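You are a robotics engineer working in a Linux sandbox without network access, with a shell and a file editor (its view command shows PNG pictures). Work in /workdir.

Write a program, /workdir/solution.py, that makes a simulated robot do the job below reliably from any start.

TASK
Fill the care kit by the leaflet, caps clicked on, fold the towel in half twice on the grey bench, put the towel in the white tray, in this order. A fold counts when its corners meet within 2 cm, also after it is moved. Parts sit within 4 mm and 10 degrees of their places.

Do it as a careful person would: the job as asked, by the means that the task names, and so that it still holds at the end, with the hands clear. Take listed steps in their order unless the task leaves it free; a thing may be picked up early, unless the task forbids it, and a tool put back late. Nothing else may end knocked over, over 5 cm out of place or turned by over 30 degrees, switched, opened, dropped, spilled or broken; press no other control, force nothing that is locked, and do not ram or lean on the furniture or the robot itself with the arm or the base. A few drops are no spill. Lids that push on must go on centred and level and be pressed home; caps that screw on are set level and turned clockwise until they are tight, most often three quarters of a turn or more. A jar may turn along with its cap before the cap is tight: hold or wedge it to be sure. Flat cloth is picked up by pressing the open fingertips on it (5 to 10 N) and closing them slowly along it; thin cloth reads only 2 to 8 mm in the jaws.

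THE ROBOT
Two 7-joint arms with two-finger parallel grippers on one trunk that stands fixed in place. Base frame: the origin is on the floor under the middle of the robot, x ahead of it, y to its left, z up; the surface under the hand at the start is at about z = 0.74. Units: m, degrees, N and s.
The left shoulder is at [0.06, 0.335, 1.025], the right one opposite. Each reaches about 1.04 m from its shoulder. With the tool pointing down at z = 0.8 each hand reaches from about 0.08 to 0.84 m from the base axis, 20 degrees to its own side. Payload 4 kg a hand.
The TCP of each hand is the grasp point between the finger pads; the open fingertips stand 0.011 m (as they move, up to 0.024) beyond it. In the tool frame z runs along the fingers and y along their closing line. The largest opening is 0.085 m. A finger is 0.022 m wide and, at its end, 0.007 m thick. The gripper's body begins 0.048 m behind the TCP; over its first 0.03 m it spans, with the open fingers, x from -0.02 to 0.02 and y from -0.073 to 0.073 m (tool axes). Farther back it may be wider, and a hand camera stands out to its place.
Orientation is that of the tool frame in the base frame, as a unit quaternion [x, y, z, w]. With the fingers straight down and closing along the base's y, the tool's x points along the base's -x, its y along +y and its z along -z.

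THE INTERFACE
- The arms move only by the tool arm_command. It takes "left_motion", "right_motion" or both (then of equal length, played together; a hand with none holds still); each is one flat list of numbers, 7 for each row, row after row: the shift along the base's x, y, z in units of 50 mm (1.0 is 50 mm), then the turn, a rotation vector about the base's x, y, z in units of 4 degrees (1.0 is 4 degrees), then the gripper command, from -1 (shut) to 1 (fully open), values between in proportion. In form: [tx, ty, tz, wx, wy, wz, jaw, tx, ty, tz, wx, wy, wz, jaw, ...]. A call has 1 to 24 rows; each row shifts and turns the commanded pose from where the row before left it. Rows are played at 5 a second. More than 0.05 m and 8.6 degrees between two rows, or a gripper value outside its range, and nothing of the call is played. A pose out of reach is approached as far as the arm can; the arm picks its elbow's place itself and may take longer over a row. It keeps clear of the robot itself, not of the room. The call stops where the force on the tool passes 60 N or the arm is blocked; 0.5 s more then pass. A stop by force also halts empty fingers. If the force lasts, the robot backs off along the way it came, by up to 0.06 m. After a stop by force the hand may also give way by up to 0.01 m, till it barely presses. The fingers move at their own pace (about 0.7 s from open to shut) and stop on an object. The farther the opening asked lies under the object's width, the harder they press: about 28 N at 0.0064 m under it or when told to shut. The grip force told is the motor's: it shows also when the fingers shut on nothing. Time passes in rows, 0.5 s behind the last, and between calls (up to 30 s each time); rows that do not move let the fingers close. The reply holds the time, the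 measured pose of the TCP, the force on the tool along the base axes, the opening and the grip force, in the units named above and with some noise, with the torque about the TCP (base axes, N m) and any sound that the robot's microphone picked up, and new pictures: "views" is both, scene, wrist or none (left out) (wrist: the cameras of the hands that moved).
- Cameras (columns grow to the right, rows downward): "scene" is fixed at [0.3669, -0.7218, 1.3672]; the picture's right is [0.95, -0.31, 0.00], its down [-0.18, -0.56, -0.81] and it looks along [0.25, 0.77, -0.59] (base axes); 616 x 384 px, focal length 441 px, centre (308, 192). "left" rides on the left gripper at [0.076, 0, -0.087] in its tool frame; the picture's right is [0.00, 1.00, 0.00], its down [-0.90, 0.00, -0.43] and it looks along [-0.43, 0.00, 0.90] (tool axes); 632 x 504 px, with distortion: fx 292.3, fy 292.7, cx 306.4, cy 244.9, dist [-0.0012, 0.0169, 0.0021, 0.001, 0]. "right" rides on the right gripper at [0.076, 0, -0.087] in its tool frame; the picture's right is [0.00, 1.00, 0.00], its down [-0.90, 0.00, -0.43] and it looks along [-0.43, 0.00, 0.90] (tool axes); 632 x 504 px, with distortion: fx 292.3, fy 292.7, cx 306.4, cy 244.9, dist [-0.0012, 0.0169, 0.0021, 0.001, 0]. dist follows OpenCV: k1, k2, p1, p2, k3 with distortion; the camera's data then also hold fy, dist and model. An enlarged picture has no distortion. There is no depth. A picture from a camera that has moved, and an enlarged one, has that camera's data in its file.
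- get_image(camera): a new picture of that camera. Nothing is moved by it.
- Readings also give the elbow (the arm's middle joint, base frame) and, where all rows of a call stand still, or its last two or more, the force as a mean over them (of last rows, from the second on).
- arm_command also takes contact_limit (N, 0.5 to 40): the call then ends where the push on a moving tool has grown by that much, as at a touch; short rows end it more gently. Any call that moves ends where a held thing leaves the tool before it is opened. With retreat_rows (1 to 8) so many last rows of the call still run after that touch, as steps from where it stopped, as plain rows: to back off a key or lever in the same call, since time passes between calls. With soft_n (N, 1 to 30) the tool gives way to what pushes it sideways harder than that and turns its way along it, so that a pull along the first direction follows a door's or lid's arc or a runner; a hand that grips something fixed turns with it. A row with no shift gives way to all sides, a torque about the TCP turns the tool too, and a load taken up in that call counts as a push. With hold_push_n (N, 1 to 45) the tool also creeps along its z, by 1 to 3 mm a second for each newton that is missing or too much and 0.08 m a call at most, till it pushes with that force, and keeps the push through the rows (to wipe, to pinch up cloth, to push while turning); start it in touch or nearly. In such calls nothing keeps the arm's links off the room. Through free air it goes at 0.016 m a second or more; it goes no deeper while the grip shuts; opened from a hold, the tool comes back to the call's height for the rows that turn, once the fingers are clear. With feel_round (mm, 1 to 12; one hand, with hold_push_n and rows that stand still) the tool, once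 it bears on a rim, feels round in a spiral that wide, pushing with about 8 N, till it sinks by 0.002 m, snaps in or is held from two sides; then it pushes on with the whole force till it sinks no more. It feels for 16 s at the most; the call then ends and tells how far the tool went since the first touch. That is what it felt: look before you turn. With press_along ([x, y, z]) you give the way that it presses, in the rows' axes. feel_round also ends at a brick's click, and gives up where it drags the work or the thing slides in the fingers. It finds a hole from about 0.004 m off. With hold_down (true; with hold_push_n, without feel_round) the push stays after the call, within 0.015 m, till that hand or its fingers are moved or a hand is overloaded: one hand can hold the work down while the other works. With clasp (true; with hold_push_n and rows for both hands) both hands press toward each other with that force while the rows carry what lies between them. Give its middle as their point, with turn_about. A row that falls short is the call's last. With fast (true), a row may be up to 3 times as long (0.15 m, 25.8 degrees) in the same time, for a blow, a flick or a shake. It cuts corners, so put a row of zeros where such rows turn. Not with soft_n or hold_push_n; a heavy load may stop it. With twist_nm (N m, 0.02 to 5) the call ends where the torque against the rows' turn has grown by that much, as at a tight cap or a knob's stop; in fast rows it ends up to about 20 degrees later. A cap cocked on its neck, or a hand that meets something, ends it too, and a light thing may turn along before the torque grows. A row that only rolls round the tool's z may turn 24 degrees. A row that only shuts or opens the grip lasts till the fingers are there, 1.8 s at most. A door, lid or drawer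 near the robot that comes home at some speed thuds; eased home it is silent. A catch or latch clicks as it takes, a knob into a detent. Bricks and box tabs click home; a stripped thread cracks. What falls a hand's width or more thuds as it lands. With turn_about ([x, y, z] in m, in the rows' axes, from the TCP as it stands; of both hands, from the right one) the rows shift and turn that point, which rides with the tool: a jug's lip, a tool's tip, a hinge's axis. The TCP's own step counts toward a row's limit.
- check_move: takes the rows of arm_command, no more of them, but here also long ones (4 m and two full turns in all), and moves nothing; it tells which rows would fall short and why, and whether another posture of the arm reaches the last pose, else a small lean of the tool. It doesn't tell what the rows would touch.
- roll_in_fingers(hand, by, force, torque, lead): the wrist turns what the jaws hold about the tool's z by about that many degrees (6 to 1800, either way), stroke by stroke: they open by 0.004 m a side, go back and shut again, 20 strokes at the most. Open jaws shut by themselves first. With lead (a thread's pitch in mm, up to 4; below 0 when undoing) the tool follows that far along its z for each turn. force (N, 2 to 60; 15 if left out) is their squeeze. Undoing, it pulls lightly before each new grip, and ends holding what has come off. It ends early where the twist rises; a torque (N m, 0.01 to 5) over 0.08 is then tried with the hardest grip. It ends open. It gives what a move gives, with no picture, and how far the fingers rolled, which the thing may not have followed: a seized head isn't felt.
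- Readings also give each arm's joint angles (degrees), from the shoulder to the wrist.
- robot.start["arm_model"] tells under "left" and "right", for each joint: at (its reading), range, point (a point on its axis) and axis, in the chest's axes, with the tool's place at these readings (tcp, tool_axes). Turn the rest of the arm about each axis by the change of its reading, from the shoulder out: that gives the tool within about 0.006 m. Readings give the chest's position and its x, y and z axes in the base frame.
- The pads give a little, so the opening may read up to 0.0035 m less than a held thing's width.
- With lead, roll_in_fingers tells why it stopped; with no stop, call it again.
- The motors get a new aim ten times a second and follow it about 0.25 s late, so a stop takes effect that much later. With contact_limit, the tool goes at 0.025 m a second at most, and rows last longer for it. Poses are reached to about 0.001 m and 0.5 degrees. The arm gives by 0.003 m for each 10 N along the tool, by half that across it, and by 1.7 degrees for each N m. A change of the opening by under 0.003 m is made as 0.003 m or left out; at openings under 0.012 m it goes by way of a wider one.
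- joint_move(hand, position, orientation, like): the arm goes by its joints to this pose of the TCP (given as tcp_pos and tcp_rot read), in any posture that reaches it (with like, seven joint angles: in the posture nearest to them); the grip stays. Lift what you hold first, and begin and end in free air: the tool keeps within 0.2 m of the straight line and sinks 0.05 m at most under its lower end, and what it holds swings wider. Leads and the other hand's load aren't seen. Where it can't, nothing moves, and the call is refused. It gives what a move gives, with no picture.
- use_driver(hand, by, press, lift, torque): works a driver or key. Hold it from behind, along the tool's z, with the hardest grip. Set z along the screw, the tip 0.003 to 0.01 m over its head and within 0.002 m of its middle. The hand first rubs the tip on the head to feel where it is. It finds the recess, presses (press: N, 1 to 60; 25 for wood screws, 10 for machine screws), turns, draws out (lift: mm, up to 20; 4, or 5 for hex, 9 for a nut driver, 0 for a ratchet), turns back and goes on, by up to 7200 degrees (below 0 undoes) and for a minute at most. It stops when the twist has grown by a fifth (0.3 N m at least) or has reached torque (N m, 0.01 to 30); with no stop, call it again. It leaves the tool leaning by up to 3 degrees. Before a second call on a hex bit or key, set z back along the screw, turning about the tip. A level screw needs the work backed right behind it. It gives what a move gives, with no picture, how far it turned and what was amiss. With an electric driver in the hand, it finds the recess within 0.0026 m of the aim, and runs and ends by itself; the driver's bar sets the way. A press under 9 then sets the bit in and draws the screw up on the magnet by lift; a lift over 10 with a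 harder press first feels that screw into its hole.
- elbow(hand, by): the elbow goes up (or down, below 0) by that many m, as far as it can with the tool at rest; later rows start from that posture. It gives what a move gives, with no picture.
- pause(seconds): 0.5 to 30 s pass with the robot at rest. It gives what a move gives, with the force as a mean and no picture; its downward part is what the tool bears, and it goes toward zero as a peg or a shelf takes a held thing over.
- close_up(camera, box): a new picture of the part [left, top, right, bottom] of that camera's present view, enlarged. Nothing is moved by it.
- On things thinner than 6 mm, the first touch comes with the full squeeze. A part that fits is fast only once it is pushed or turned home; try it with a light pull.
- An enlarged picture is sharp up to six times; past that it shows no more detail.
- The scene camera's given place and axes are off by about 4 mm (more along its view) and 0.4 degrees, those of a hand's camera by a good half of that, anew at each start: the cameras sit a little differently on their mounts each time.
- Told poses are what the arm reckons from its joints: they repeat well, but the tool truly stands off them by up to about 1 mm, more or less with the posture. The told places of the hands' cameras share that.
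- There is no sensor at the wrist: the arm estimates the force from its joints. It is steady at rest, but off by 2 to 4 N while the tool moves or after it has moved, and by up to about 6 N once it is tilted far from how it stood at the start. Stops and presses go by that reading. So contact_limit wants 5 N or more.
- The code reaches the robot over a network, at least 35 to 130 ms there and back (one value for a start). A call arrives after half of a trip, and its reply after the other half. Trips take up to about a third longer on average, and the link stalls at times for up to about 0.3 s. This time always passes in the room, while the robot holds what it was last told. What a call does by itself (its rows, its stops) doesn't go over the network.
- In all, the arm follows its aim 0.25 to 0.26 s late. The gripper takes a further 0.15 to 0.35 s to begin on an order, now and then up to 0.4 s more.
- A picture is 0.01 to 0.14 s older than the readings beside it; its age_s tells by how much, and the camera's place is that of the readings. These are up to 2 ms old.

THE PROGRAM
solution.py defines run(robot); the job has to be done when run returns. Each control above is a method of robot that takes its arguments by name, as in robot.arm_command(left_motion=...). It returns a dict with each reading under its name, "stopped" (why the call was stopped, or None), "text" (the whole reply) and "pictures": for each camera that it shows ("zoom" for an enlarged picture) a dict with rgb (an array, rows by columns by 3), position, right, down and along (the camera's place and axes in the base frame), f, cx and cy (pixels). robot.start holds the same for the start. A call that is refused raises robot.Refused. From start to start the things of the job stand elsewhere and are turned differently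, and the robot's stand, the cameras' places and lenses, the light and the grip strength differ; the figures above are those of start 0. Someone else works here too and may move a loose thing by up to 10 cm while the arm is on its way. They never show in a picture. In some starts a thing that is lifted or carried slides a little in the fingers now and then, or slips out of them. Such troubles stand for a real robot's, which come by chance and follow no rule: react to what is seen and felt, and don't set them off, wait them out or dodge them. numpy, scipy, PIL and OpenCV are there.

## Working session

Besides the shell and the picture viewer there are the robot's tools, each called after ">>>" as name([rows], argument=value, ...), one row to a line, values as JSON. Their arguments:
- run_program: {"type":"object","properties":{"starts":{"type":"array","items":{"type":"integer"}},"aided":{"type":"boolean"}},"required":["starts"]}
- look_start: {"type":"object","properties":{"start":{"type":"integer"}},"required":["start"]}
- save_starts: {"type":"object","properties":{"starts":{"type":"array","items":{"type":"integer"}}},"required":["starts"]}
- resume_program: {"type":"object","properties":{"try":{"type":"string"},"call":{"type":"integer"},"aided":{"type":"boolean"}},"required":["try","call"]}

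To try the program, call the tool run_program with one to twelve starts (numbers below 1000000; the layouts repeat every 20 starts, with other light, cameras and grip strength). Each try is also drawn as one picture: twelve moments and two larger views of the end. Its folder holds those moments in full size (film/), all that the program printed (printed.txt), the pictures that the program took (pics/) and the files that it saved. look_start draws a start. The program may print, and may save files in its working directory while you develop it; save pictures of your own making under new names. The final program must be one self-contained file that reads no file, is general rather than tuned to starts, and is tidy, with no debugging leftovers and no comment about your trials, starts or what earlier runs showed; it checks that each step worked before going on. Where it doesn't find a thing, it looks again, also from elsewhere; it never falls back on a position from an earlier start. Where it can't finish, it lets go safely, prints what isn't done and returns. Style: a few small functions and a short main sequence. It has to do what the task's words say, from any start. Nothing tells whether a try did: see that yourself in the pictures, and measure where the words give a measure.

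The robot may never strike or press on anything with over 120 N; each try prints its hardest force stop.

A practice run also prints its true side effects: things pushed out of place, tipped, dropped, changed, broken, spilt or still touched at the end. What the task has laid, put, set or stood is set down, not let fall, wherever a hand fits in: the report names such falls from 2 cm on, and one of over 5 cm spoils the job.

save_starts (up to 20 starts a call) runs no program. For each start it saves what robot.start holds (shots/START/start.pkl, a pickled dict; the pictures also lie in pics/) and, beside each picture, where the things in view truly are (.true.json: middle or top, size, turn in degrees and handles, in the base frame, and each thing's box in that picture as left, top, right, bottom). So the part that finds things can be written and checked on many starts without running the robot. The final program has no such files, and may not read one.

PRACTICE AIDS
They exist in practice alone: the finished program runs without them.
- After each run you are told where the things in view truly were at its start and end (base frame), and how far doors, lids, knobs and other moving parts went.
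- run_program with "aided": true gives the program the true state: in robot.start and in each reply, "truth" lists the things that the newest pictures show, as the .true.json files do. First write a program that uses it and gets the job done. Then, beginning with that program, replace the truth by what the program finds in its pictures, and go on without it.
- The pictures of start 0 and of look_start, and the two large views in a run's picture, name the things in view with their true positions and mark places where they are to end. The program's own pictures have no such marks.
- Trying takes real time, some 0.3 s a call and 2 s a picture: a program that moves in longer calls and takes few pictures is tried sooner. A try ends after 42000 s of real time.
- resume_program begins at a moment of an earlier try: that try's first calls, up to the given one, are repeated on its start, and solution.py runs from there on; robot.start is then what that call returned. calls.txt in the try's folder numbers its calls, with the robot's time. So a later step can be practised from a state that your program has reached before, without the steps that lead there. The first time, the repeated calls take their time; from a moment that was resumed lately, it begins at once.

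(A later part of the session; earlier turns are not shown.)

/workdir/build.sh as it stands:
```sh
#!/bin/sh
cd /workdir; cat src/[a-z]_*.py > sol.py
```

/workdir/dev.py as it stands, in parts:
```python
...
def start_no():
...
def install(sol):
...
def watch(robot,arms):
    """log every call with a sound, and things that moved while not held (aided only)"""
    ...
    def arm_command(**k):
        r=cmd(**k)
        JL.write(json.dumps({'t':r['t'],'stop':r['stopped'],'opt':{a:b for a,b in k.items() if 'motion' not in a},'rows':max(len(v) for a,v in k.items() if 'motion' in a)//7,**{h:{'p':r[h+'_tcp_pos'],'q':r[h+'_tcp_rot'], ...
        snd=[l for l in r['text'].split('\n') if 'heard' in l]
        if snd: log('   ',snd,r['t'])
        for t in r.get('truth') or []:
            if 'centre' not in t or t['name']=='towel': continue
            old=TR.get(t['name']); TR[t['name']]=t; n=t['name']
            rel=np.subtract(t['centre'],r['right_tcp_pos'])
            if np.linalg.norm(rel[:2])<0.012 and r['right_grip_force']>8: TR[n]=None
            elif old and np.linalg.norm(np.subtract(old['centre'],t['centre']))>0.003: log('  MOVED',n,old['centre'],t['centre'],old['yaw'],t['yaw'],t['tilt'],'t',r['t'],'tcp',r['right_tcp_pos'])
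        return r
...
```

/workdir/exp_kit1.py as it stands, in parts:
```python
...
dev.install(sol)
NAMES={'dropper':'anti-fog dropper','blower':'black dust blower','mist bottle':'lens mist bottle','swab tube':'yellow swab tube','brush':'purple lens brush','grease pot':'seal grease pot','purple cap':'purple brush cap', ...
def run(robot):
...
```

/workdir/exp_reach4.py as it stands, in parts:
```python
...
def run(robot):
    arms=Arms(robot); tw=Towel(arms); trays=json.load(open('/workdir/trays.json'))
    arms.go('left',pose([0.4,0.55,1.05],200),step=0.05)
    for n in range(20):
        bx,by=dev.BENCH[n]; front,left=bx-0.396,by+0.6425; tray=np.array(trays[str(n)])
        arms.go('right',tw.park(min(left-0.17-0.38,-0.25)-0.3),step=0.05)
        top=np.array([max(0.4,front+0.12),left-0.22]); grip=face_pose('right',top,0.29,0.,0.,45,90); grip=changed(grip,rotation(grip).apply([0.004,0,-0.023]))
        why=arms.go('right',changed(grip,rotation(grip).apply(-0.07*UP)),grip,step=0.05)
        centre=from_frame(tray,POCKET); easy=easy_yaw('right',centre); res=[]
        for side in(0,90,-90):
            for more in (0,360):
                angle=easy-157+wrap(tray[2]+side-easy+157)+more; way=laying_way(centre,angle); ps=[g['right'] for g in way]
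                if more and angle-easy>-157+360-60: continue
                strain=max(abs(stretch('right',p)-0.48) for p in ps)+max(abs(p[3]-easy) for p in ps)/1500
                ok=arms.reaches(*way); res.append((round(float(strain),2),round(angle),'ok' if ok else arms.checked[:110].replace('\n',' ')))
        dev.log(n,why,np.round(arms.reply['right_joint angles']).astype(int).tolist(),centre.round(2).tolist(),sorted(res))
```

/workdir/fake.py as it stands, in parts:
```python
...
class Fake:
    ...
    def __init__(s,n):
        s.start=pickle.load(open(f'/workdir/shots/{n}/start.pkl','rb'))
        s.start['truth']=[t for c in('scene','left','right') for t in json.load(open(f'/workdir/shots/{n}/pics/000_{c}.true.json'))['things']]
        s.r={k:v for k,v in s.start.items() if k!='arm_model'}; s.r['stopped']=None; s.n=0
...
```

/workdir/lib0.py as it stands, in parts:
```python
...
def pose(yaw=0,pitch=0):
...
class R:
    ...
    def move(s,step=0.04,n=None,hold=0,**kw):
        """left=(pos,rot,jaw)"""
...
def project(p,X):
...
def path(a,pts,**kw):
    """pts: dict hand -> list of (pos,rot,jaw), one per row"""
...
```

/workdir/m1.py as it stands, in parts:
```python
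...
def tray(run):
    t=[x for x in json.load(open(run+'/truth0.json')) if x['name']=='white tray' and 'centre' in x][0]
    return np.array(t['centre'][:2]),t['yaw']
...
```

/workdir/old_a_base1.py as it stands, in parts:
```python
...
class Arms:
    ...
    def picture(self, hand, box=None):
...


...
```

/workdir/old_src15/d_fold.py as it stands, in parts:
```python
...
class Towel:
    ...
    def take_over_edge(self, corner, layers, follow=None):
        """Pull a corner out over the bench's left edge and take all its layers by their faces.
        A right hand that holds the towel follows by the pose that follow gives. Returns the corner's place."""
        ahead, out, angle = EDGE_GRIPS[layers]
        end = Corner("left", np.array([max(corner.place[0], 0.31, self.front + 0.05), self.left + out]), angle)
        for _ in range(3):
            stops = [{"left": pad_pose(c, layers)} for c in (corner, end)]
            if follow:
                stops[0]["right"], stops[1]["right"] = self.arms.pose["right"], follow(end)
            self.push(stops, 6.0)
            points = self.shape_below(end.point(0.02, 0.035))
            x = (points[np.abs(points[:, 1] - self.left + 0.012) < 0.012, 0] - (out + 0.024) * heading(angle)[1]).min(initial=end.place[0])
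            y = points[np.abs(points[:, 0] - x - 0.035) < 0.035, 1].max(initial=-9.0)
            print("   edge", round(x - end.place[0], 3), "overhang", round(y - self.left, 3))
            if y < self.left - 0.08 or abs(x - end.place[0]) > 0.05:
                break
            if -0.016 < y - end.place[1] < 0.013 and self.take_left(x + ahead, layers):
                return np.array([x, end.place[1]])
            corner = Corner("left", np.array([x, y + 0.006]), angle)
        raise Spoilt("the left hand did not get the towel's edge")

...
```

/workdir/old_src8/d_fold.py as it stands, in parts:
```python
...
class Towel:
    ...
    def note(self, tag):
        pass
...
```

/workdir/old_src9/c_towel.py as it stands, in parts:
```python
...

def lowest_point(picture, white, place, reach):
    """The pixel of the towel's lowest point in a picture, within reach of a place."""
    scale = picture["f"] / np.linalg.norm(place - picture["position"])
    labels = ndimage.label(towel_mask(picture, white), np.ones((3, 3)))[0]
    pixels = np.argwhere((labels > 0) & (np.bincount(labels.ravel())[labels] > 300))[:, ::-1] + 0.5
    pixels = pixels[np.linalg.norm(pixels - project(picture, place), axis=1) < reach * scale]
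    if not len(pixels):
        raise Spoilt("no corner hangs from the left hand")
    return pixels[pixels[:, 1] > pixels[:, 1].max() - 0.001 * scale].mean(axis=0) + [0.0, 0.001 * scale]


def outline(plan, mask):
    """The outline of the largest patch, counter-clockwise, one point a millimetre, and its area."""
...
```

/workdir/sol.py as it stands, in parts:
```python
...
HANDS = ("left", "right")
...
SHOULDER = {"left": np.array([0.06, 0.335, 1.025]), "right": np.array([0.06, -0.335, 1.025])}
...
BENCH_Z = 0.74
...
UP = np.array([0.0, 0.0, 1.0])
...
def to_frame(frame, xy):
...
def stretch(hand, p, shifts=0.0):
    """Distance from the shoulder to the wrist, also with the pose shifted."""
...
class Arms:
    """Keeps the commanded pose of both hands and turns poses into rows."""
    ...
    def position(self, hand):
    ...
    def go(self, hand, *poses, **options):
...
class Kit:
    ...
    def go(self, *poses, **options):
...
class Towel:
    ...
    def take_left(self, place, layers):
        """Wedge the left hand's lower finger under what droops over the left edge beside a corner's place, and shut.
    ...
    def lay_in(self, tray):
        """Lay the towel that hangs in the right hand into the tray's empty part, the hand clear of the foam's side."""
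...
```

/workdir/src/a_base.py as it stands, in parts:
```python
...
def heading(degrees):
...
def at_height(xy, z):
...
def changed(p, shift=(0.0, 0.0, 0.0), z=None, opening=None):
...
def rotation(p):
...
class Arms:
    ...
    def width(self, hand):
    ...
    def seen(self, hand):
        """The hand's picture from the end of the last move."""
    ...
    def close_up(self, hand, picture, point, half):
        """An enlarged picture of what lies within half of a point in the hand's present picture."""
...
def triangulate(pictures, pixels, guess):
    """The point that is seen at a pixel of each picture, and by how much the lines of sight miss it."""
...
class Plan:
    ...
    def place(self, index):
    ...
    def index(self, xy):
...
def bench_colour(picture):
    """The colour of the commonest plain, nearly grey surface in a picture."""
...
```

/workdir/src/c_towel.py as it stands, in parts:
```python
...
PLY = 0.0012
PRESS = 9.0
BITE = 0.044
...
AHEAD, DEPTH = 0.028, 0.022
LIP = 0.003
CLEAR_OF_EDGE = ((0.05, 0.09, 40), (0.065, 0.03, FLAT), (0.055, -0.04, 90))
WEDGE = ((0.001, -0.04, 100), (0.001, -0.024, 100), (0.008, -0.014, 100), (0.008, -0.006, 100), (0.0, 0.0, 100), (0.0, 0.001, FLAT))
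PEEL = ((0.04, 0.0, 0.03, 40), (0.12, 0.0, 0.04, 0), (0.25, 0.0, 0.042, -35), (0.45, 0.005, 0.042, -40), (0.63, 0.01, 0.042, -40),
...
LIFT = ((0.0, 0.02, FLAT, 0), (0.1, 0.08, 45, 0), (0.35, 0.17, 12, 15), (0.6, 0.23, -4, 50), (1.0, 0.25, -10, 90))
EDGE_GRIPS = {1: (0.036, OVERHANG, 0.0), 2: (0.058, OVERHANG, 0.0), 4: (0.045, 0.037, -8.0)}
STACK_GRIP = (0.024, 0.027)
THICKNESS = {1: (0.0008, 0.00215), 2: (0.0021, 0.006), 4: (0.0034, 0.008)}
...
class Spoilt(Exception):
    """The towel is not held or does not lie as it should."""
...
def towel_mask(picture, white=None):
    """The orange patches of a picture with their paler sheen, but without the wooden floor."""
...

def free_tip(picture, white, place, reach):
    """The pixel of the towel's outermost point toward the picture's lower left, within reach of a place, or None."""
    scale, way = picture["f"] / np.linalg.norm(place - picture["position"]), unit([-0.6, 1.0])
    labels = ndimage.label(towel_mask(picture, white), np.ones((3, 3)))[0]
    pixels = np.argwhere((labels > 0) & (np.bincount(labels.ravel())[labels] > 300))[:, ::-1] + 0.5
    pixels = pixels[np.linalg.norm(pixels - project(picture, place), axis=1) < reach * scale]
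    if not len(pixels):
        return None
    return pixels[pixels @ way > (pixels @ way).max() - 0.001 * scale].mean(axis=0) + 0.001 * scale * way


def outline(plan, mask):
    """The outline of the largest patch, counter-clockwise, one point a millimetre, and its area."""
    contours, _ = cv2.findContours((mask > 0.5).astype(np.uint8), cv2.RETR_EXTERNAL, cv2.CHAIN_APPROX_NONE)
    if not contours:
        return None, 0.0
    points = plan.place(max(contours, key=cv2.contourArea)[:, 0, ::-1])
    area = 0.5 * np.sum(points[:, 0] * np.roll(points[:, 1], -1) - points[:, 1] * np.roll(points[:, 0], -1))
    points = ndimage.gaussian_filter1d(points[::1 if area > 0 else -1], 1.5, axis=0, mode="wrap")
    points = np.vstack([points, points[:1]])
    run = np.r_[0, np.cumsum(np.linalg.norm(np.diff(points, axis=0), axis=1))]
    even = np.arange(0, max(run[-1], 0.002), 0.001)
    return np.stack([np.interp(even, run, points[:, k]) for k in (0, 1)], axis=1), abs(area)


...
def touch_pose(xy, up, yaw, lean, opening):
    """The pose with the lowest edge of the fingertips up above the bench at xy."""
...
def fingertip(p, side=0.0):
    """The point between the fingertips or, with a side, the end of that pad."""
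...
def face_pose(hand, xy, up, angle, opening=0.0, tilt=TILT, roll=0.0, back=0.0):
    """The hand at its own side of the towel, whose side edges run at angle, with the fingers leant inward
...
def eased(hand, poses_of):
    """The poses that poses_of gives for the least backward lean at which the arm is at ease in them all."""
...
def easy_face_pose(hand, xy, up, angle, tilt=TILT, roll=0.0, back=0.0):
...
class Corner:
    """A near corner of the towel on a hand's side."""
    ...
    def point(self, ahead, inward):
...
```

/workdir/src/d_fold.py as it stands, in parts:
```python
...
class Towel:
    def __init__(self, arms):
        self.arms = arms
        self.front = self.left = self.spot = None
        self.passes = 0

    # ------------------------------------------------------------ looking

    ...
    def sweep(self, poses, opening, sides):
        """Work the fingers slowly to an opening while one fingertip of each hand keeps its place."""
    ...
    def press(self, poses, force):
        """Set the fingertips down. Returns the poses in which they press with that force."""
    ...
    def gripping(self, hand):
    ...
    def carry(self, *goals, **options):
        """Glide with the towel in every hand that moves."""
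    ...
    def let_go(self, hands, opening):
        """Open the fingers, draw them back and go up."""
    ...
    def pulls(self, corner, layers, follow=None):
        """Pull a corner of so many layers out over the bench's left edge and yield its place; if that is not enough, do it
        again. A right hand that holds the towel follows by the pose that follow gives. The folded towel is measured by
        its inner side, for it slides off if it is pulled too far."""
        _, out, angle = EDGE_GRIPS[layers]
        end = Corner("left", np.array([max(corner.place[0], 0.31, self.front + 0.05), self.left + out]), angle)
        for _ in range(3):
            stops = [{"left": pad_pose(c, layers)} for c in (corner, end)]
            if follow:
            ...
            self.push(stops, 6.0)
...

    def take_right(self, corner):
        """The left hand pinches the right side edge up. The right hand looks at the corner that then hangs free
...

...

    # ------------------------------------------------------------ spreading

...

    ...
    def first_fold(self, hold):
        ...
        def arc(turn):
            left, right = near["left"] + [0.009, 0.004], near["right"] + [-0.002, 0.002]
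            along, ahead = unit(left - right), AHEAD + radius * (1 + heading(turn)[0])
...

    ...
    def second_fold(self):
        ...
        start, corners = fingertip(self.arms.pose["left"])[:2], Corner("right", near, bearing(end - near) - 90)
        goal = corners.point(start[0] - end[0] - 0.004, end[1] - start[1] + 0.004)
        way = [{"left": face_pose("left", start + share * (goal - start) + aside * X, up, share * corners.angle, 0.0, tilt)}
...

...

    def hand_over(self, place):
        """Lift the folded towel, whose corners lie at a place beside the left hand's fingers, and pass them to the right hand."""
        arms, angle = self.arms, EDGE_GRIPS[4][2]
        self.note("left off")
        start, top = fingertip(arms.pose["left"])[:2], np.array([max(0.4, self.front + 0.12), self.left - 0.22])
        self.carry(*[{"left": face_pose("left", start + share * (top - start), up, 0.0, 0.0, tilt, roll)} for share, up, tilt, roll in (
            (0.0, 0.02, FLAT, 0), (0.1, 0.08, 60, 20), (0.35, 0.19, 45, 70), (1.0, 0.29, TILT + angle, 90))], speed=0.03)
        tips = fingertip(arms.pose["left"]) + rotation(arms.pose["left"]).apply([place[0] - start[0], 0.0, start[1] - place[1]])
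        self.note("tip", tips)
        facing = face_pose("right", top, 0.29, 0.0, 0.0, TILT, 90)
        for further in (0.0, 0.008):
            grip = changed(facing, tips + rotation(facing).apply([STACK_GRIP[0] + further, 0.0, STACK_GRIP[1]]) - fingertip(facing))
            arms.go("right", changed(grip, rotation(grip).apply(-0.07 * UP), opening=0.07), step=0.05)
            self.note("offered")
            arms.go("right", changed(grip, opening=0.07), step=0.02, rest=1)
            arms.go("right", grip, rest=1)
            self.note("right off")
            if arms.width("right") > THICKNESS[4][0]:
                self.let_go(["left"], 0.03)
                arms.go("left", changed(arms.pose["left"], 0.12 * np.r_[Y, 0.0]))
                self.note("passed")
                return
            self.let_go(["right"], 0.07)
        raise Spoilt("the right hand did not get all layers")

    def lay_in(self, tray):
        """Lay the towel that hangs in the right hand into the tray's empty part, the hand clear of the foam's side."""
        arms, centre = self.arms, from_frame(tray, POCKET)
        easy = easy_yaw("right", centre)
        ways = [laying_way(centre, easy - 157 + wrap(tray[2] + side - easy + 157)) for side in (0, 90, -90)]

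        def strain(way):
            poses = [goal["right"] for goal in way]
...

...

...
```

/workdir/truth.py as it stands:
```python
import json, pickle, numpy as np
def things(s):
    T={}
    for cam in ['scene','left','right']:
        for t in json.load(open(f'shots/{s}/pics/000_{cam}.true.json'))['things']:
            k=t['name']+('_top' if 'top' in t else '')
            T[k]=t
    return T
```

```bash
cd /workdir && python3 - <<'E'
import re
p='src/c_towel.py'; s=open(p).read()
old=s[s.index('def free_tip'):s.index('def outline')]
new='''def lowest_point(picture, white, place, reach):
    """The pixel of the towel's lowest point in a picture, within reach of a place, or None."""
    scale = picture["f"] / np.linalg.norm(place - picture["position"])
    labels = ndimage.label(towel_mask(picture, white), np.ones((3, 3)))[0]
    pixels = np.argwhere((labels > 0) & (np.bincount(labels.ravel())[labels] > 300))[:, ::-1] + 0.5
    pixels = pixels[np.linalg.norm(pixels - project(picture, place), axis=1) < reach * scale]
    if not len(pixels):
        return None
    return np.array([pixels[pixels[:, 1] > pixels[:, 1].max() - 0.001 * scale, 0].mean(), pixels[:, 1].max()])


'''
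s=s.replace(old,new); open(p,'w').write(s)
E
sed -n '/^def lowest_point/,/^def outline/p' old_src16/c_towel.py; cat t24.py
```

```text
def lowest_point(picture, white, place, reach):
    """The pixel of the towel's lowest point in a picture, within reach of a place."""
    scale = picture["f"] / np.linalg.norm(place - picture["position"])
    labels = ndimage.label(towel_mask(picture, white), np.ones((3, 3)))[0]
    pixels = np.argwhere((labels > 0) & (np.bincount(labels.ravel())[labels] > 300))[:, ::-1] + 0.5
    pixels = pixels[np.linalg.norm(pixels - project(picture, place), axis=1) < reach * scale]
    if not len(pixels):
        raise Spoilt("no corner hangs from the left hand")
    return pixels[pixels[:, 1] > pixels[:, 1].max() - 0.001 * scale].mean(axis=0) + [0.0, 0.001 * scale]


def outline(plan, mask):
import glob,re,ast,numpy as np,cv2,dev,sol
from sol import *
sol.print=lambda *a:None
tiles=[]
for run in ('056','053','052'):
  for dd in sorted(glob.glob(f'runs/{run}_start*')):
    L=open(dd+'/log.txt').read().split('\n')
    fl=[(l,np.array(ast.literal_eval(L[i+1].strip().split(']]')[0]+']]'))) for i,l in enumerate(L) if l.startswith('flank ')]
    zs=[]
    for z in sorted(glob.glob(dd+'/pics/*_zoom.png')):
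        n=int(z.split('/')[-1][:3]); w=[f for k in (1,2) for f in glob.glob(dd+f'/pics/{n-k:03d}_right.png')]
        if w:
            zp,wp=dev.loadpic(z),dev.loadpic(w[0])
            if np.linalg.norm(zp['position']-wp['position'])<1e-3: zs.append(wp)
    if len(zs)!=len(fl): print(dd,'mismatch',len(zs),len(fl)); continue
    out=[]
    for wp,(l,c) in zip(zs,fl):
        c=c/1000+[0,0,.74]; lp=np.array(ast.literal_eval(re.search(r'\|l (\[.*?\])',l)[1])); k=(c[:,0]+c[:,1]).argmin()
        exp=lp+[-0.04,-0.062,0]; exp[2]=BENCH_Z+0.068
        px=free_tip(wp,bench_colour(wp),exp,0.062); t=project(wp,c[k])
        e=99 if px is None else np.linalg.norm(px-t)/wp['f']*np.linalg.norm(c[k]-wp['position'])*1000
        out.append(f"{e:.0f}"+(f"(z{(c[k,2]-.74)*1000:.0f})" if e>6 or c[k,2]>.83 else ''))
        if e>7 or c[k,2]>.83:
            im=wp['rgb'][:,:,::-1].copy(); u=project(wp,exp); cv2.circle(im,tuple(u.astype(int).tolist()),int(0.062*wp['f']/np.linalg.norm(exp-wp['position'])),(255,255,255),1)
            cv2.circle(im,tuple(t.astype(int).tolist()),3,(0,255,0),-1)
            if px is not None: cv2.circle(im,tuple(px.astype(int).tolist()),3,(255,0,0),-1)
            im=im[:320,120:520].copy(); cv2.putText(im,dd[5:],(3,14),0,0.5,(255,255,255),1); tiles.append(im)
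    print(dd[5:],*out)
tiles=tiles[:12]
while len(tiles)%4: tiles.append(tiles[0]*0)
cv2.imwrite('viz/a.png',np.vstack([np.hstack(tiles[i:i+4]) for i in range(0,len(tiles),4)]))
```

```bash
cd /workdir && python3 - <<'E'
p='src/c_towel.py'; s=open(p).read()
s=s.replace('''    return np.array([pixels[pixels[:, 1] > pixels[:, 1].max() - 0.001 * scale, 0].mean(), pixels[:, 1].max()])''',
'''    return pixels[pixels[:, 1] > pixels[:, 1].max() - 0.001 * scale].mean(axis=0) + [0.0, 0.001 * scale]''')
s=s.replace('LIP = 0.003\n','LIP = 0.003\nFLAPS = (0.07, 0.088)\n')
open(p,'w').write(s)

p='src/d_fold.py'; s=open(p).read()
s=s.replace('''        self.passes = 0

''','''        self.passes, self.flaps = 0, list(FLAPS)

''',1)
old=s[s.index('    def take_right'):s.index('    # ------------------------------------------------------------ spreading')]
new='''    def hanging_tip(self, views, place):
        """The corner that hangs free near a place, as the right hand sees it from these views, or None."""
        arms, pictures, pixels = self.arms, [], []
        for view in views:
            arms.go("right", view, step=0.025, rest=2, views="wrist")
            self.note("flank")
            wide = arms.seen("right")
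            pictures.append(arms.close_up("right", wide, place, 0.07))
            pixels.append(lowest_point(pictures[-1], bench_colour(wide), place, 0.062))
        if any(pixel is None for pixel in pixels):
            return None
        tip, miss = triangulate(pictures, pixels, place)
        print("   flank", ((tip - place) * 1000).round().tolist(), round(miss * 1000, 1))
        self.note("tip", tip)
        return tip if miss < 0.004 and np.linalg.norm(tip - place) < 0.055 and tip[2] > BENCH_Z + 0.01 else None

    def take_right(self, corner):
        """The left hand pinches the right side edge up, and the right hand shuts on the corner that then hangs free.
        If that fails, the edge is set down again; the next try leaves a flap of another length."""
        arms, yaw, flap = self.arms, 270 + corner.angle, self.flaps[0]
        pinch = touch_pose(corner.point(flap + BITE / 2, 0.028), PLY, yaw, (0.0, 0.0), BITE)
        lifted = touch_pose(corner.point(flap - 0.005, 0.028), 0.06 + flap / 2, yaw, -35 * heading(corner.angle + 90), 0.0)

        def round_tip(tip, *shifts):
            def poses(back):
                p = face_pose("right", tip, 0.0, corner.angle, 0.0, 55, np.interp(tip[2] - lifted[2], [-0.04, -0.015], [-65, -10]), back)
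                return [changed(p, tip + rotation(p).apply(np.add([AHEAD, 0.0, DEPTH], shift)) - fingertip(p), opening=0.07) for shift in shifts]
            return eased("right", poses)

        low = at_height(corner.point(flap - 0.04, -0.017), BENCH_Z + 0.035)
        wait, *views = round_tip(low, (0.03, 0.0, -0.13), (-0.01, 0.025, -0.07), (-0.01, -0.025, -0.07))
        arms.move({"left": changed(pinch, 0.08 * UP), "right": wait}, step=0.05)
        self.sweep(self.press({"left": pinch}, PRESS), 0.0, {"left": -1.0})
        pinched = arms.pose["left"]
        self.carry({"left": lifted})
        tip = self.hanging_tip(views, low + [-0.005, -0.003, 0.033])
        if tip is not None:
            before, grip = round_tip(tip, (0.0, 0.0, -0.05), (0.0, 0.0, 0.0))
            arms.go("right", before, grip, step=0.015, rest=1, contact_limit=15)
            arms.go("right", changed(grip, opening=0.0), rest=1)
            self.note("rightgrip")
        if not self.gripping("right"):
            self.flaps.reverse()
            arms.go("right", wait, step=0.025)
            self.carry({"left": changed(pinched, 0.012 * UP)})
            raise Spoilt("the right hand did not get the corner")
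        self.let_go(["left"], 0.04)
        self.carry({"right": easy_face_pose("right", corner.point(AHEAD - 0.01, DEPTH + 0.01), 0.022, corner.angle)})

'''
s=s.replace(old,new)

s=s.replace('''        _, out, angle = EDGE_GRIPS[layers]
        end = Corner("left", np.array([max(corner.place[0], 0.31, self.front + 0.05), self.left + out]), angle)
''','''        ahead, out, angle = EDGE_GRIPS[layers]
        farthest = SHOULDER["left"][0] + np.sqrt(0.634 ** 2 - (self.left + 0.05) ** 2) - ahead
        end = Corner("left", np.array([min(max(corner.place[0], 0.31, self.front + 0.05), farthest), self.left + out]), angle)
''')
s=s.replace('near["right"] + [-0.002, 0.002]','near["right"] + [0.002, 0.002]')
s=s.replace('corners.point(start[0] - end[0] - 0.004, end[1] - start[1] + 0.004)','corners.point(start[0] - end[0] - 0.002, end[1] - start[1])')

old=s[s.index('    def hand_over'):s.index('    def lay_in')]
new='''    def hand_over(self, place):
        """Lift the folded towel, whose corners lie at a place beside the left hand's fingers, and pass them to the right hand.
        Till that has them, the gripped edge is kept level, or the layers would part; then the corners are turned up."""
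        arms = self.arms
        self.note("left off")
        start, top = fingertip(arms.pose["left"])[:2], np.array([max(0.4, self.front + 0.12), self.left - 0.22])
        self.carry(*[{"left": face_pose("left", start + share * (top - start), up, 0.0, 0.0, tilt, roll)} for share, up, tilt, roll in LIFT],
                   speed=0.025, rest=2)

        def both(turn, further):
            left, right = [face_pose(h, top, LIFT[-1][1] + turn / 900, 0.0, 0.0, tilt, 90) for h, tilt in zip(HANDS, (LIFT[-1][2] + turn, 88 - turn))]
            tips = fingertip(left) + rotation(left).apply([place[0] - start[0], 0.0, start[1] - place[1]])
            return {"left": left, "right": changed(right, tips + rotation(right).apply([STACK_GRIP[0] + further, 0.0, STACK_GRIP[1]]) - fingertip(right))}

        for further in (0.0, 0.008):
            grip = both(0, further)["right"]
            arms.go("right", changed(grip, rotation(grip).apply(-0.07 * UP), opening=0.07), step=0.05)
            self.note("offered")
            arms.go("right", changed(grip, opening=0.07), step=0.02, rest=1)
            arms.go("right", grip, rest=1)
            self.note("right off")
            if arms.width("right") > THICKNESS[4][0]:
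                self.carry(*[both(turn, further) for turn in (11, 22, 33, 43)])
                self.note("both")
                self.let_go(["left"], 0.03)
                arms.go("left", changed(arms.pose["left"], 0.12 * np.r_[Y, 0.0]))
                self.note("passed")
                return
            self.let_go(["right"], 0.07)
        raise Spoilt("the right hand did not get all layers")

'''
s=s.replace(old,new)
open(p,'w').write(s)
E
./build.sh; NOKIT=1 python3 smoke_towel.py exp_towel15 0 6 7 8 10 18 2>&1 | tail -20
```

```text
0 132 282 {} GAPS {'tip': 0.024, 'rightgrip': 0.017, 'offered': 0.014, 'right off': 0.014, 'both': 0.016} LOW {'look area 0.0471l': -0.004, 'look area 0.0471r': -0.004, 'pressedl': -0.008, 'pressedr': -0.007, 'shutl': -0.002, 'shutr': -0.002, 'findl': -0.006, 'FOLD2l': 0.0} ['END']
6 133 282 {} GAPS {'tip': 0.024, 'rightgrip': 0.017, 'offered': 0.014, 'right off': 0.014, 'both': 0.016} LOW {'look area 0.0471l': -0.004, 'look area 0.0471r': -0.004, 'pressedl': -0.008, 'pressedr': -0.007, 'shutl': -0.002, 'shutr': -0.002, 'findl': -0.006, 'FOLD2l': 0.0} ['END']
7 133 284 {} GAPS {'tip': 0.024, 'rightgrip': 0.017, 'offered': 0.014, 'right off': 0.014, 'both': 0.016} LOW {'look area 0.0471l': -0.004, 'look area 0.0471r': -0.004, 'pressedl': -0.007, 'pressedr': -0.007, 'shutl': -0.001, 'shutr': -0.001, 'findl': -0.006, 'FOLD2l': 0.0} ['END']
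8 133 285 {} GAPS {'tip': 0.024, 'rightgrip': 0.017, 'offered': 0.014, 'right off': 0.014, 'both': 0.016} LOW {'look area 0.0473l': -0.004, 'look area 0.0473r': -0.004, 'pressedl': -0.008, 'pressedr': -0.007, 'shutl': -0.002, 'shutr': -0.002, 'findl': -0.006, 'FOLD2l': 0.0} ['END']
10 133 286 {} GAPS {'tip': 0.024, 'rightgrip': 0.017, 'offered': 0.014, 'right off': 0.014, 'both': 0.016} LOW {'look area 0.0471l': -0.004, 'look area 0.0471r': -0.004, 'pressedl': -0.007, 'pressedr': -0.007, 'shutl': -0.001, 'shutr': -0.001, 'findl': -0.006, 'FOLD2l': 0.0} ['END']
18 133 285 {} GAPS {'tip': 0.024, 'rightgrip': 0.017, 'offered': 0.014, 'right off': 0.014, 'both': 0.016} LOW {'look area 0.0471l': -0.004, 'look area 0.0471r': -0.004, 'pressedl': -0.008, 'pressedr': -0.007, 'shutl': -0.002, 'shutr': -0.002, 'findl': -0.006, 'FOLD2l': 0.0} ['END']
```

```bash
cd /workdir && cat exp_air.py | head -60; cat > t25.py <<'E'
import json,pickle,numpy as np,kin,dev
from sol import *
for n in (8,10,7,6,18,0):
    st=pickle.load(open(f'shots/{n}/start.pkl','rb')); bx,by=dev.BENCH[n]; front,left=bx-0.396,by+0.6425
    top=np.array([max(0.4,front+0.12),left-0.22])
    def both(turn,further=0):
        l,r=[face_pose(h,top,LIFT[-1][1]+turn/900,0.,0.,t,90) for h,t in zip(HANDS,(LIFT[-1][2]+turn,88-turn))]
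        tips=fingertip(l)+rotation(l).apply([-0.045,0,-0.037])
        return l,changed(r,tips+rotation(r).apply([STACK_GRIP[0]+further,0,STACK_GRIP[1]])-fingertip(r))
    l,r=both(0)
    if n==8: print('right tip corners in left tool', [(rotation(l).inv().apply(fingertip(r)+rotation(r).apply([s*0.011,0,0])-fingertip(l))*1000).round(1).tolist() for s in(-1,1)])
    A=kin.Arm(st,'right'); q=np.radians(st['right_joint angles'])
    park=pose([0.48,min(left-0.17-0.38,-0.25)-0.3,BENCH_Z+0.28],205); p0=pose(st['right_tcp_pos'],180)
    out=[]
    for a,b in ((p0,park),(park,changed(r,rotation(r).apply(-0.07*UP))),(changed(r,rotation(r).apply(-0.07*UP)),r),(r,both(43)[1])):
        qs=[]
        for p in np.linspace(a,b,15):
            q,e=A.ik(p[:3],rotation(p),q); qs.append(np.r_[np.degrees(q),e*1000,stretch('right',p)*1000])
        qs=np.array(qs); out.append(f"{qs[-1,:7].round().astype(int).tolist()} e{qs[:,7].max():.0f} L{qs[:,8].min():.0f}")
    print(n,*out,sep='\n   ')
E
python3 t25.py; grep -h 'right' runs/056_start218/joints.jsonl | tail -22 | python3 -c "
import sys,json
for l in sys.stdin:
    d=json.loads(l)
    if 'right' in d: print(d['t'],d['right']['p'],d['right']['j'])"
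```

```text
import sys; sys.path.insert(0,'/workdir')
import sol, dev
from sol import *
dev.install(sol)
def run(robot):
    dev.watch(robot,None)
    arms=Arms(robot); t=Towel(arms); bx,by=dev.BENCH[dev.start_no()%20]; t.front,t.left=bx-0.396,by+0.6425
    Towel.note=lambda s,tag,v=None: dev.log(tag,arms.reply['t'],arms.reply['stopped'],*[(arms.reply[h+'_joint angles'],arms.reply[h+'_force'],((arms.position(h)-arms.pose[h][:3])*1000).round().tolist()) for h in HANDS])
    Towel.gripping=lambda s,h:True
    THICKNESS[4]=(-1,1)
    x=max(0.31,t.front+0.05)+0.05
    arms.move({'left':pose([x,t.left-0.1,1.0],180),'right':t.park(-0.55)},step=0.05)
    t.view(np.array([x,t.left]),0.24,90,0,20,X); t.note('view')
    t.take_left(x,4)
    t.hand_over(0.037)
    dev.log('done')
right tip corners in left tool [[-21.3, 0.0, -18.7], [-25.9, 0.0, 2.8]]
8
   [1, 74, 129, 65, -74, 117, -175] e797 L534
   [25, 51, 38, 128, -92, 116, -7] e977 L341
   [33, 50, 33, 127, -105, 111, -13] e0 L340
   [68, 18, 54, 105, -65, 68, -77] e0 L346
10
   [-41, 28, -15, 76, 7, 77, 52] e0 L561
   [-27, 49, -23, 126, -75, 73, -12] e0 L345
   [-19, 50, -27, 126, -87, 67, -7] e0 L341
   [0, 12, -22, 106, -47, 54, -85] e0 L340
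7
   [-3, 73, 126, 64, -76, 117, -175] e825 L539
   [15, 56, 36, 104, -96, 117, -26] e949 L466
   [22, 55, 33, 104, -103, 111, -28] e0 L462
   [47, 33, 55, 86, -71, 87, -72] e0 L462
6
   [-61, 69, -115, 80, 72, 117, -2] e959 L527
   [-23, 96, -90, 108, 43, 7, -128] e0 L420
   [-13, 93, -88, 102, 43, 1, -129] e0 L436
   [5, 49, -71, 74, 26, 45, -152] e0 L464
18
   [-23, 24, 7, 81, -3, 75, 55] e0 L555
   [8, 48, -19, 122, -109, 71, -6] e0 L360
   [16, 51, -22, 116, -117, 66, -6] e0 L369
   [40, 24, -4, 88, -45, 44, -107] e0 L402
0
   [-61, 69, -115, 80, 72, 117, -2] e944 L545
   [-30, 98, -92, 110, 40, 12, -124] e0 L416
   [-20, 95, -89, 106, 40, 5, -125] e0 L423
   [-4, 48, -75, 81, 25, 44, -150] e0 L443
202.0 [0.3318, 0.146, 1.069] [-3.7, 80.1, -120.3, 107.4, -98.2, -60.0, -11.2]
203.5 [0.3126, 0.1498, 1.0698] [-2.6, 77.7, -119.4, 108.9, -97.7, -59.4, -15.2]
208.9 [0.4299, 0.1495, 0.8357] [-9.8, 98.9, -95.8, 101.3, -91.8, -42.8, 13.2]
211.8 [0.5924, 0.1494, 0.8098] [-3.8, 102.9, -104.6, 66.6, -109.9, -55.7, 49.3]
214.8 [0.4822, 0.1458, 0.8485] [-8.7, 96.4, -98.5, 95.0, -93.1, -47.7, 40.2]
217.2 [0.417, 0.1595, 0.8229] [-4.5, 91.4, -90.1, 108.6, -70.1, -45.4, 36.4]
219.8 [0.3886, 0.163, 0.7698] [-0.4, 91.3, -81.8, 112.1, -57.4, -45.5, 48.3]
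222.0 [0.3888, 0.1692, 0.7761] [0.5, 90.4, -82.1, 111.4, -58.5, -45.3, 48.3]
223.2 [0.3855, 0.1338, 0.7787] [-4.4, 90.3, -82.2, 116.5, -57.8, -45.8, 48.1]
224.3 [0.3855, 0.1345, 0.8595] [-4.8, 80.6, -88.8, 116.0, -71.3, -46.5, 51.2]
226.0 [0.3849, 0.0946, 0.9609] [-12.3, 70.6, -100.2, 115.1, -92.5, -49.2, 62.0]
235.4 [0.4802, -0.55, 1.0198] [-32.5, 24.2, -7.0, 80.6, 2.8, 75.4, 50.5]
324.0 [0.4006, 0.1576, 1.1158] [26.7, 19.3, -15.7, 88.1, -38.9, 48.3, -110.3]
326.6 [0.3997, 0.2075, 1.0665] [32.0, 25.8, -16.2, 88.0, -38.8, 39.5, -110.3]
328.6 [0.3993, 0.2075, 1.0663] [32.0, 25.9, -16.3, 88.0, -38.9, 39.6, -110.3]
336.8 [0.548, 0.0983, 1.0386] [46.2, 22.1, 9.7, 98.4, -30.0, 16.6, -148.0]
342.9 [0.4301, 0.2224, 0.7733] [74.3, 61.9, -2.6, 78.9, -109.2, -52.1, -38.5]
344.4 [0.436, 0.2222, 0.7803] [73.6, 61.2, -2.8, 78.7, -109.5, -52.2, -37.4]
345.8 [0.391, 0.222, 0.7905] [77.4, 59.4, -3.9, 81.4, -110.6, -55.2, -40.1]
346.9 [0.3912, 0.2219, 0.8702] [76.5, 51.5, -5.5, 80.8, -115.2, -59.4, -31.3]
347.9 [0.3909, 0.2223, 0.9107] [75.7, 48.0, -6.9, 79.5, -117.0, -62.3, -26.8]
349.9 [0.4888, 0.2233, 0.9516] [44.9, 59.9, -32.1, 30.7, -151.9, -87.4, 29.2]
```

```bash
cd /workdir && head -c 400 trays.json; cat > exp_air2.py <<'E'
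import sys; sys.path.insert(0,'/workdir')
import sol, dev
from sol import *
from truth import things
dev.install(sol)
def run(robot):
    import os
    n=dev.start_no()%20; cwd=os.getcwd(); os.chdir('/workdir'); T=things(n); os.chdir(cwd); tr=T['white tray']
    for yaw in (tr['yaw'],tr['yaw']+180):
        f=np.r_[tr['centre'][:2],yaw]
        if to_frame(f,T['blue mist cap']['centre'])[1]<0: TRAY=f
    dev.watch(robot,None)
    arms=Arms(robot); t=Towel(arms); bx,by=dev.BENCH[n]; t.front,t.left=bx-0.396,by+0.6425
    Towel.note=lambda s,tag,v=None: dev.log(tag,arms.reply['t'],arms.reply['stopped'],*[(np.round(arms.reply[h+'_joint angles']).astype(int).tolist(),np.round(arms.reply[h+'_force']).astype(int).tolist(),((arms.position(h)-arms.pose[h][:3])*1000).round().astype(int).tolist()) for h in HANDS])
    Towel.gripping=lambda s,h:True
    THICKNESS[4]=(-1,1)
    x=min(max(0.31,t.front+0.05),0.39)
    arms.move({'left':pose([x+0.1,t.left-0.1,1.0],180),'right':t.park(t.left-0.17-0.38-0.3 if t.left<0.3 else -0.55)},step=0.05)
    t.view(np.array([x,t.left]),0.3,90,0,20,X); t.note('view')
    place=np.array([x,t.left+0.037])
    t.take_left(place,4)
    t.hand_over(place)
    real=sol.laying_way
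    sol.laying_way=lambda c,a:[{'right':changed(g['right'],z=max(g['right'][2],BENCH_Z+0.125))} for g in real(c,a)]
    try:
        t.lay_in(TRAY)
    except Spoilt as e: dev.log('SPOILT',e)
    dev.log('done')
E
mkdir -p /tmp/fake_start8 && cp exp_air2.py solution.py && python3 fake.py 8 | tail -12
```

```text
{"0": [0.571, -0.221, 165.0], "1": [0.536, -0.372, 1.0], "2": [0.555, -0.325, 172.0], "3": [0.532, -0.418, -14.0], "4": [0.471, -0.333, -21.0], "5": [0.418, -0.404, 83.0], "6": [0.565, -0.218, -14.0], "7": [0.628, -0.425, 75.0], "8": [0.346, -0.428, -10.0], "9": [0.533, -0.183, -176.0], "10": [0.36, -0.478, 17.0], "11": [0.417, -0.382, 165.0], "12": [0.419, -0.351, -99.0], "13": [0.503, -0.4, -90.gripped 21.700000000000003 None ([52, 24, 6, 80, -3, 76, 134], [0, 0, 0], [0, 0, 0]) ([10, 11, 41, 89, -7, 83, -148], [0, 0, 0], [0, 0, 0])
left off 21.700000000000003 None ([52, 24, 6, 80, -3, 76, 134], [0, 0, 0], [0, 0, 0]) ([10, 11, 41, 89, -7, 83, -148], [0, 0, 0], [0, 0, 0])
offered 34.30000000000001 None ([52, 24, 6, 80, -3, 76, 134], [0, 0, 0], [0, 0, 0]) ([10, 11, 41, 89, -7, 83, -148], [0, 0, 0], [0, 0, 0])
right off 36.70000000000001 None ([52, 24, 6, 80, -3, 76, 134], [0, 0, 0], [0, 0, 0]) ([10, 11, 41, 89, -7, 83, -148], [0, 0, 0], [0, 0, 0])
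both 39.00000000000001 None ([52, 24, 6, 80, -3, 76, 134], [0, 0, 0], [0, 0, 0]) ([10, 11, 41, 89, -7, 83, -148], [0, 0, 0], [0, 0, 0])
passed 42.300000000000004 None ([52, 24, 6, 80, -3, 76, 134], [0, 0, 0], [0, 0, 0]) ([10, 11, 41, 89, -7, 83, -148], [0, 0, 0], [0, 0, 0])
ways [np.float64(0.15), np.float64(0.2), np.float64(0.49)]
overtray 47.2 None ([52, 24, 6, 80, -3, 76, 134], [0, 0, 0], [0, 0, 0]) ([10, 11, 41, 89, -7, 83, -148], [0, 0, 0], [0, 0, 0])
laid 52.300000000000004 None ([52, 24, 6, 80, -3, 76, 134], [0, 0, 0], [0, 0, 0]) ([10, 11, 41, 89, -7, 83, -148], [0, 0, 0], [0, 0, 0])
off 56.2 None ([52, 24, 6, 80, -3, 76, 134], [0, 0, 0], [0, 0, 0]) ([10, 11, 41, 89, -7, 83, -148], [0, 0, 0], [0, 0, 0])
done
calls 22 t 56.2
```

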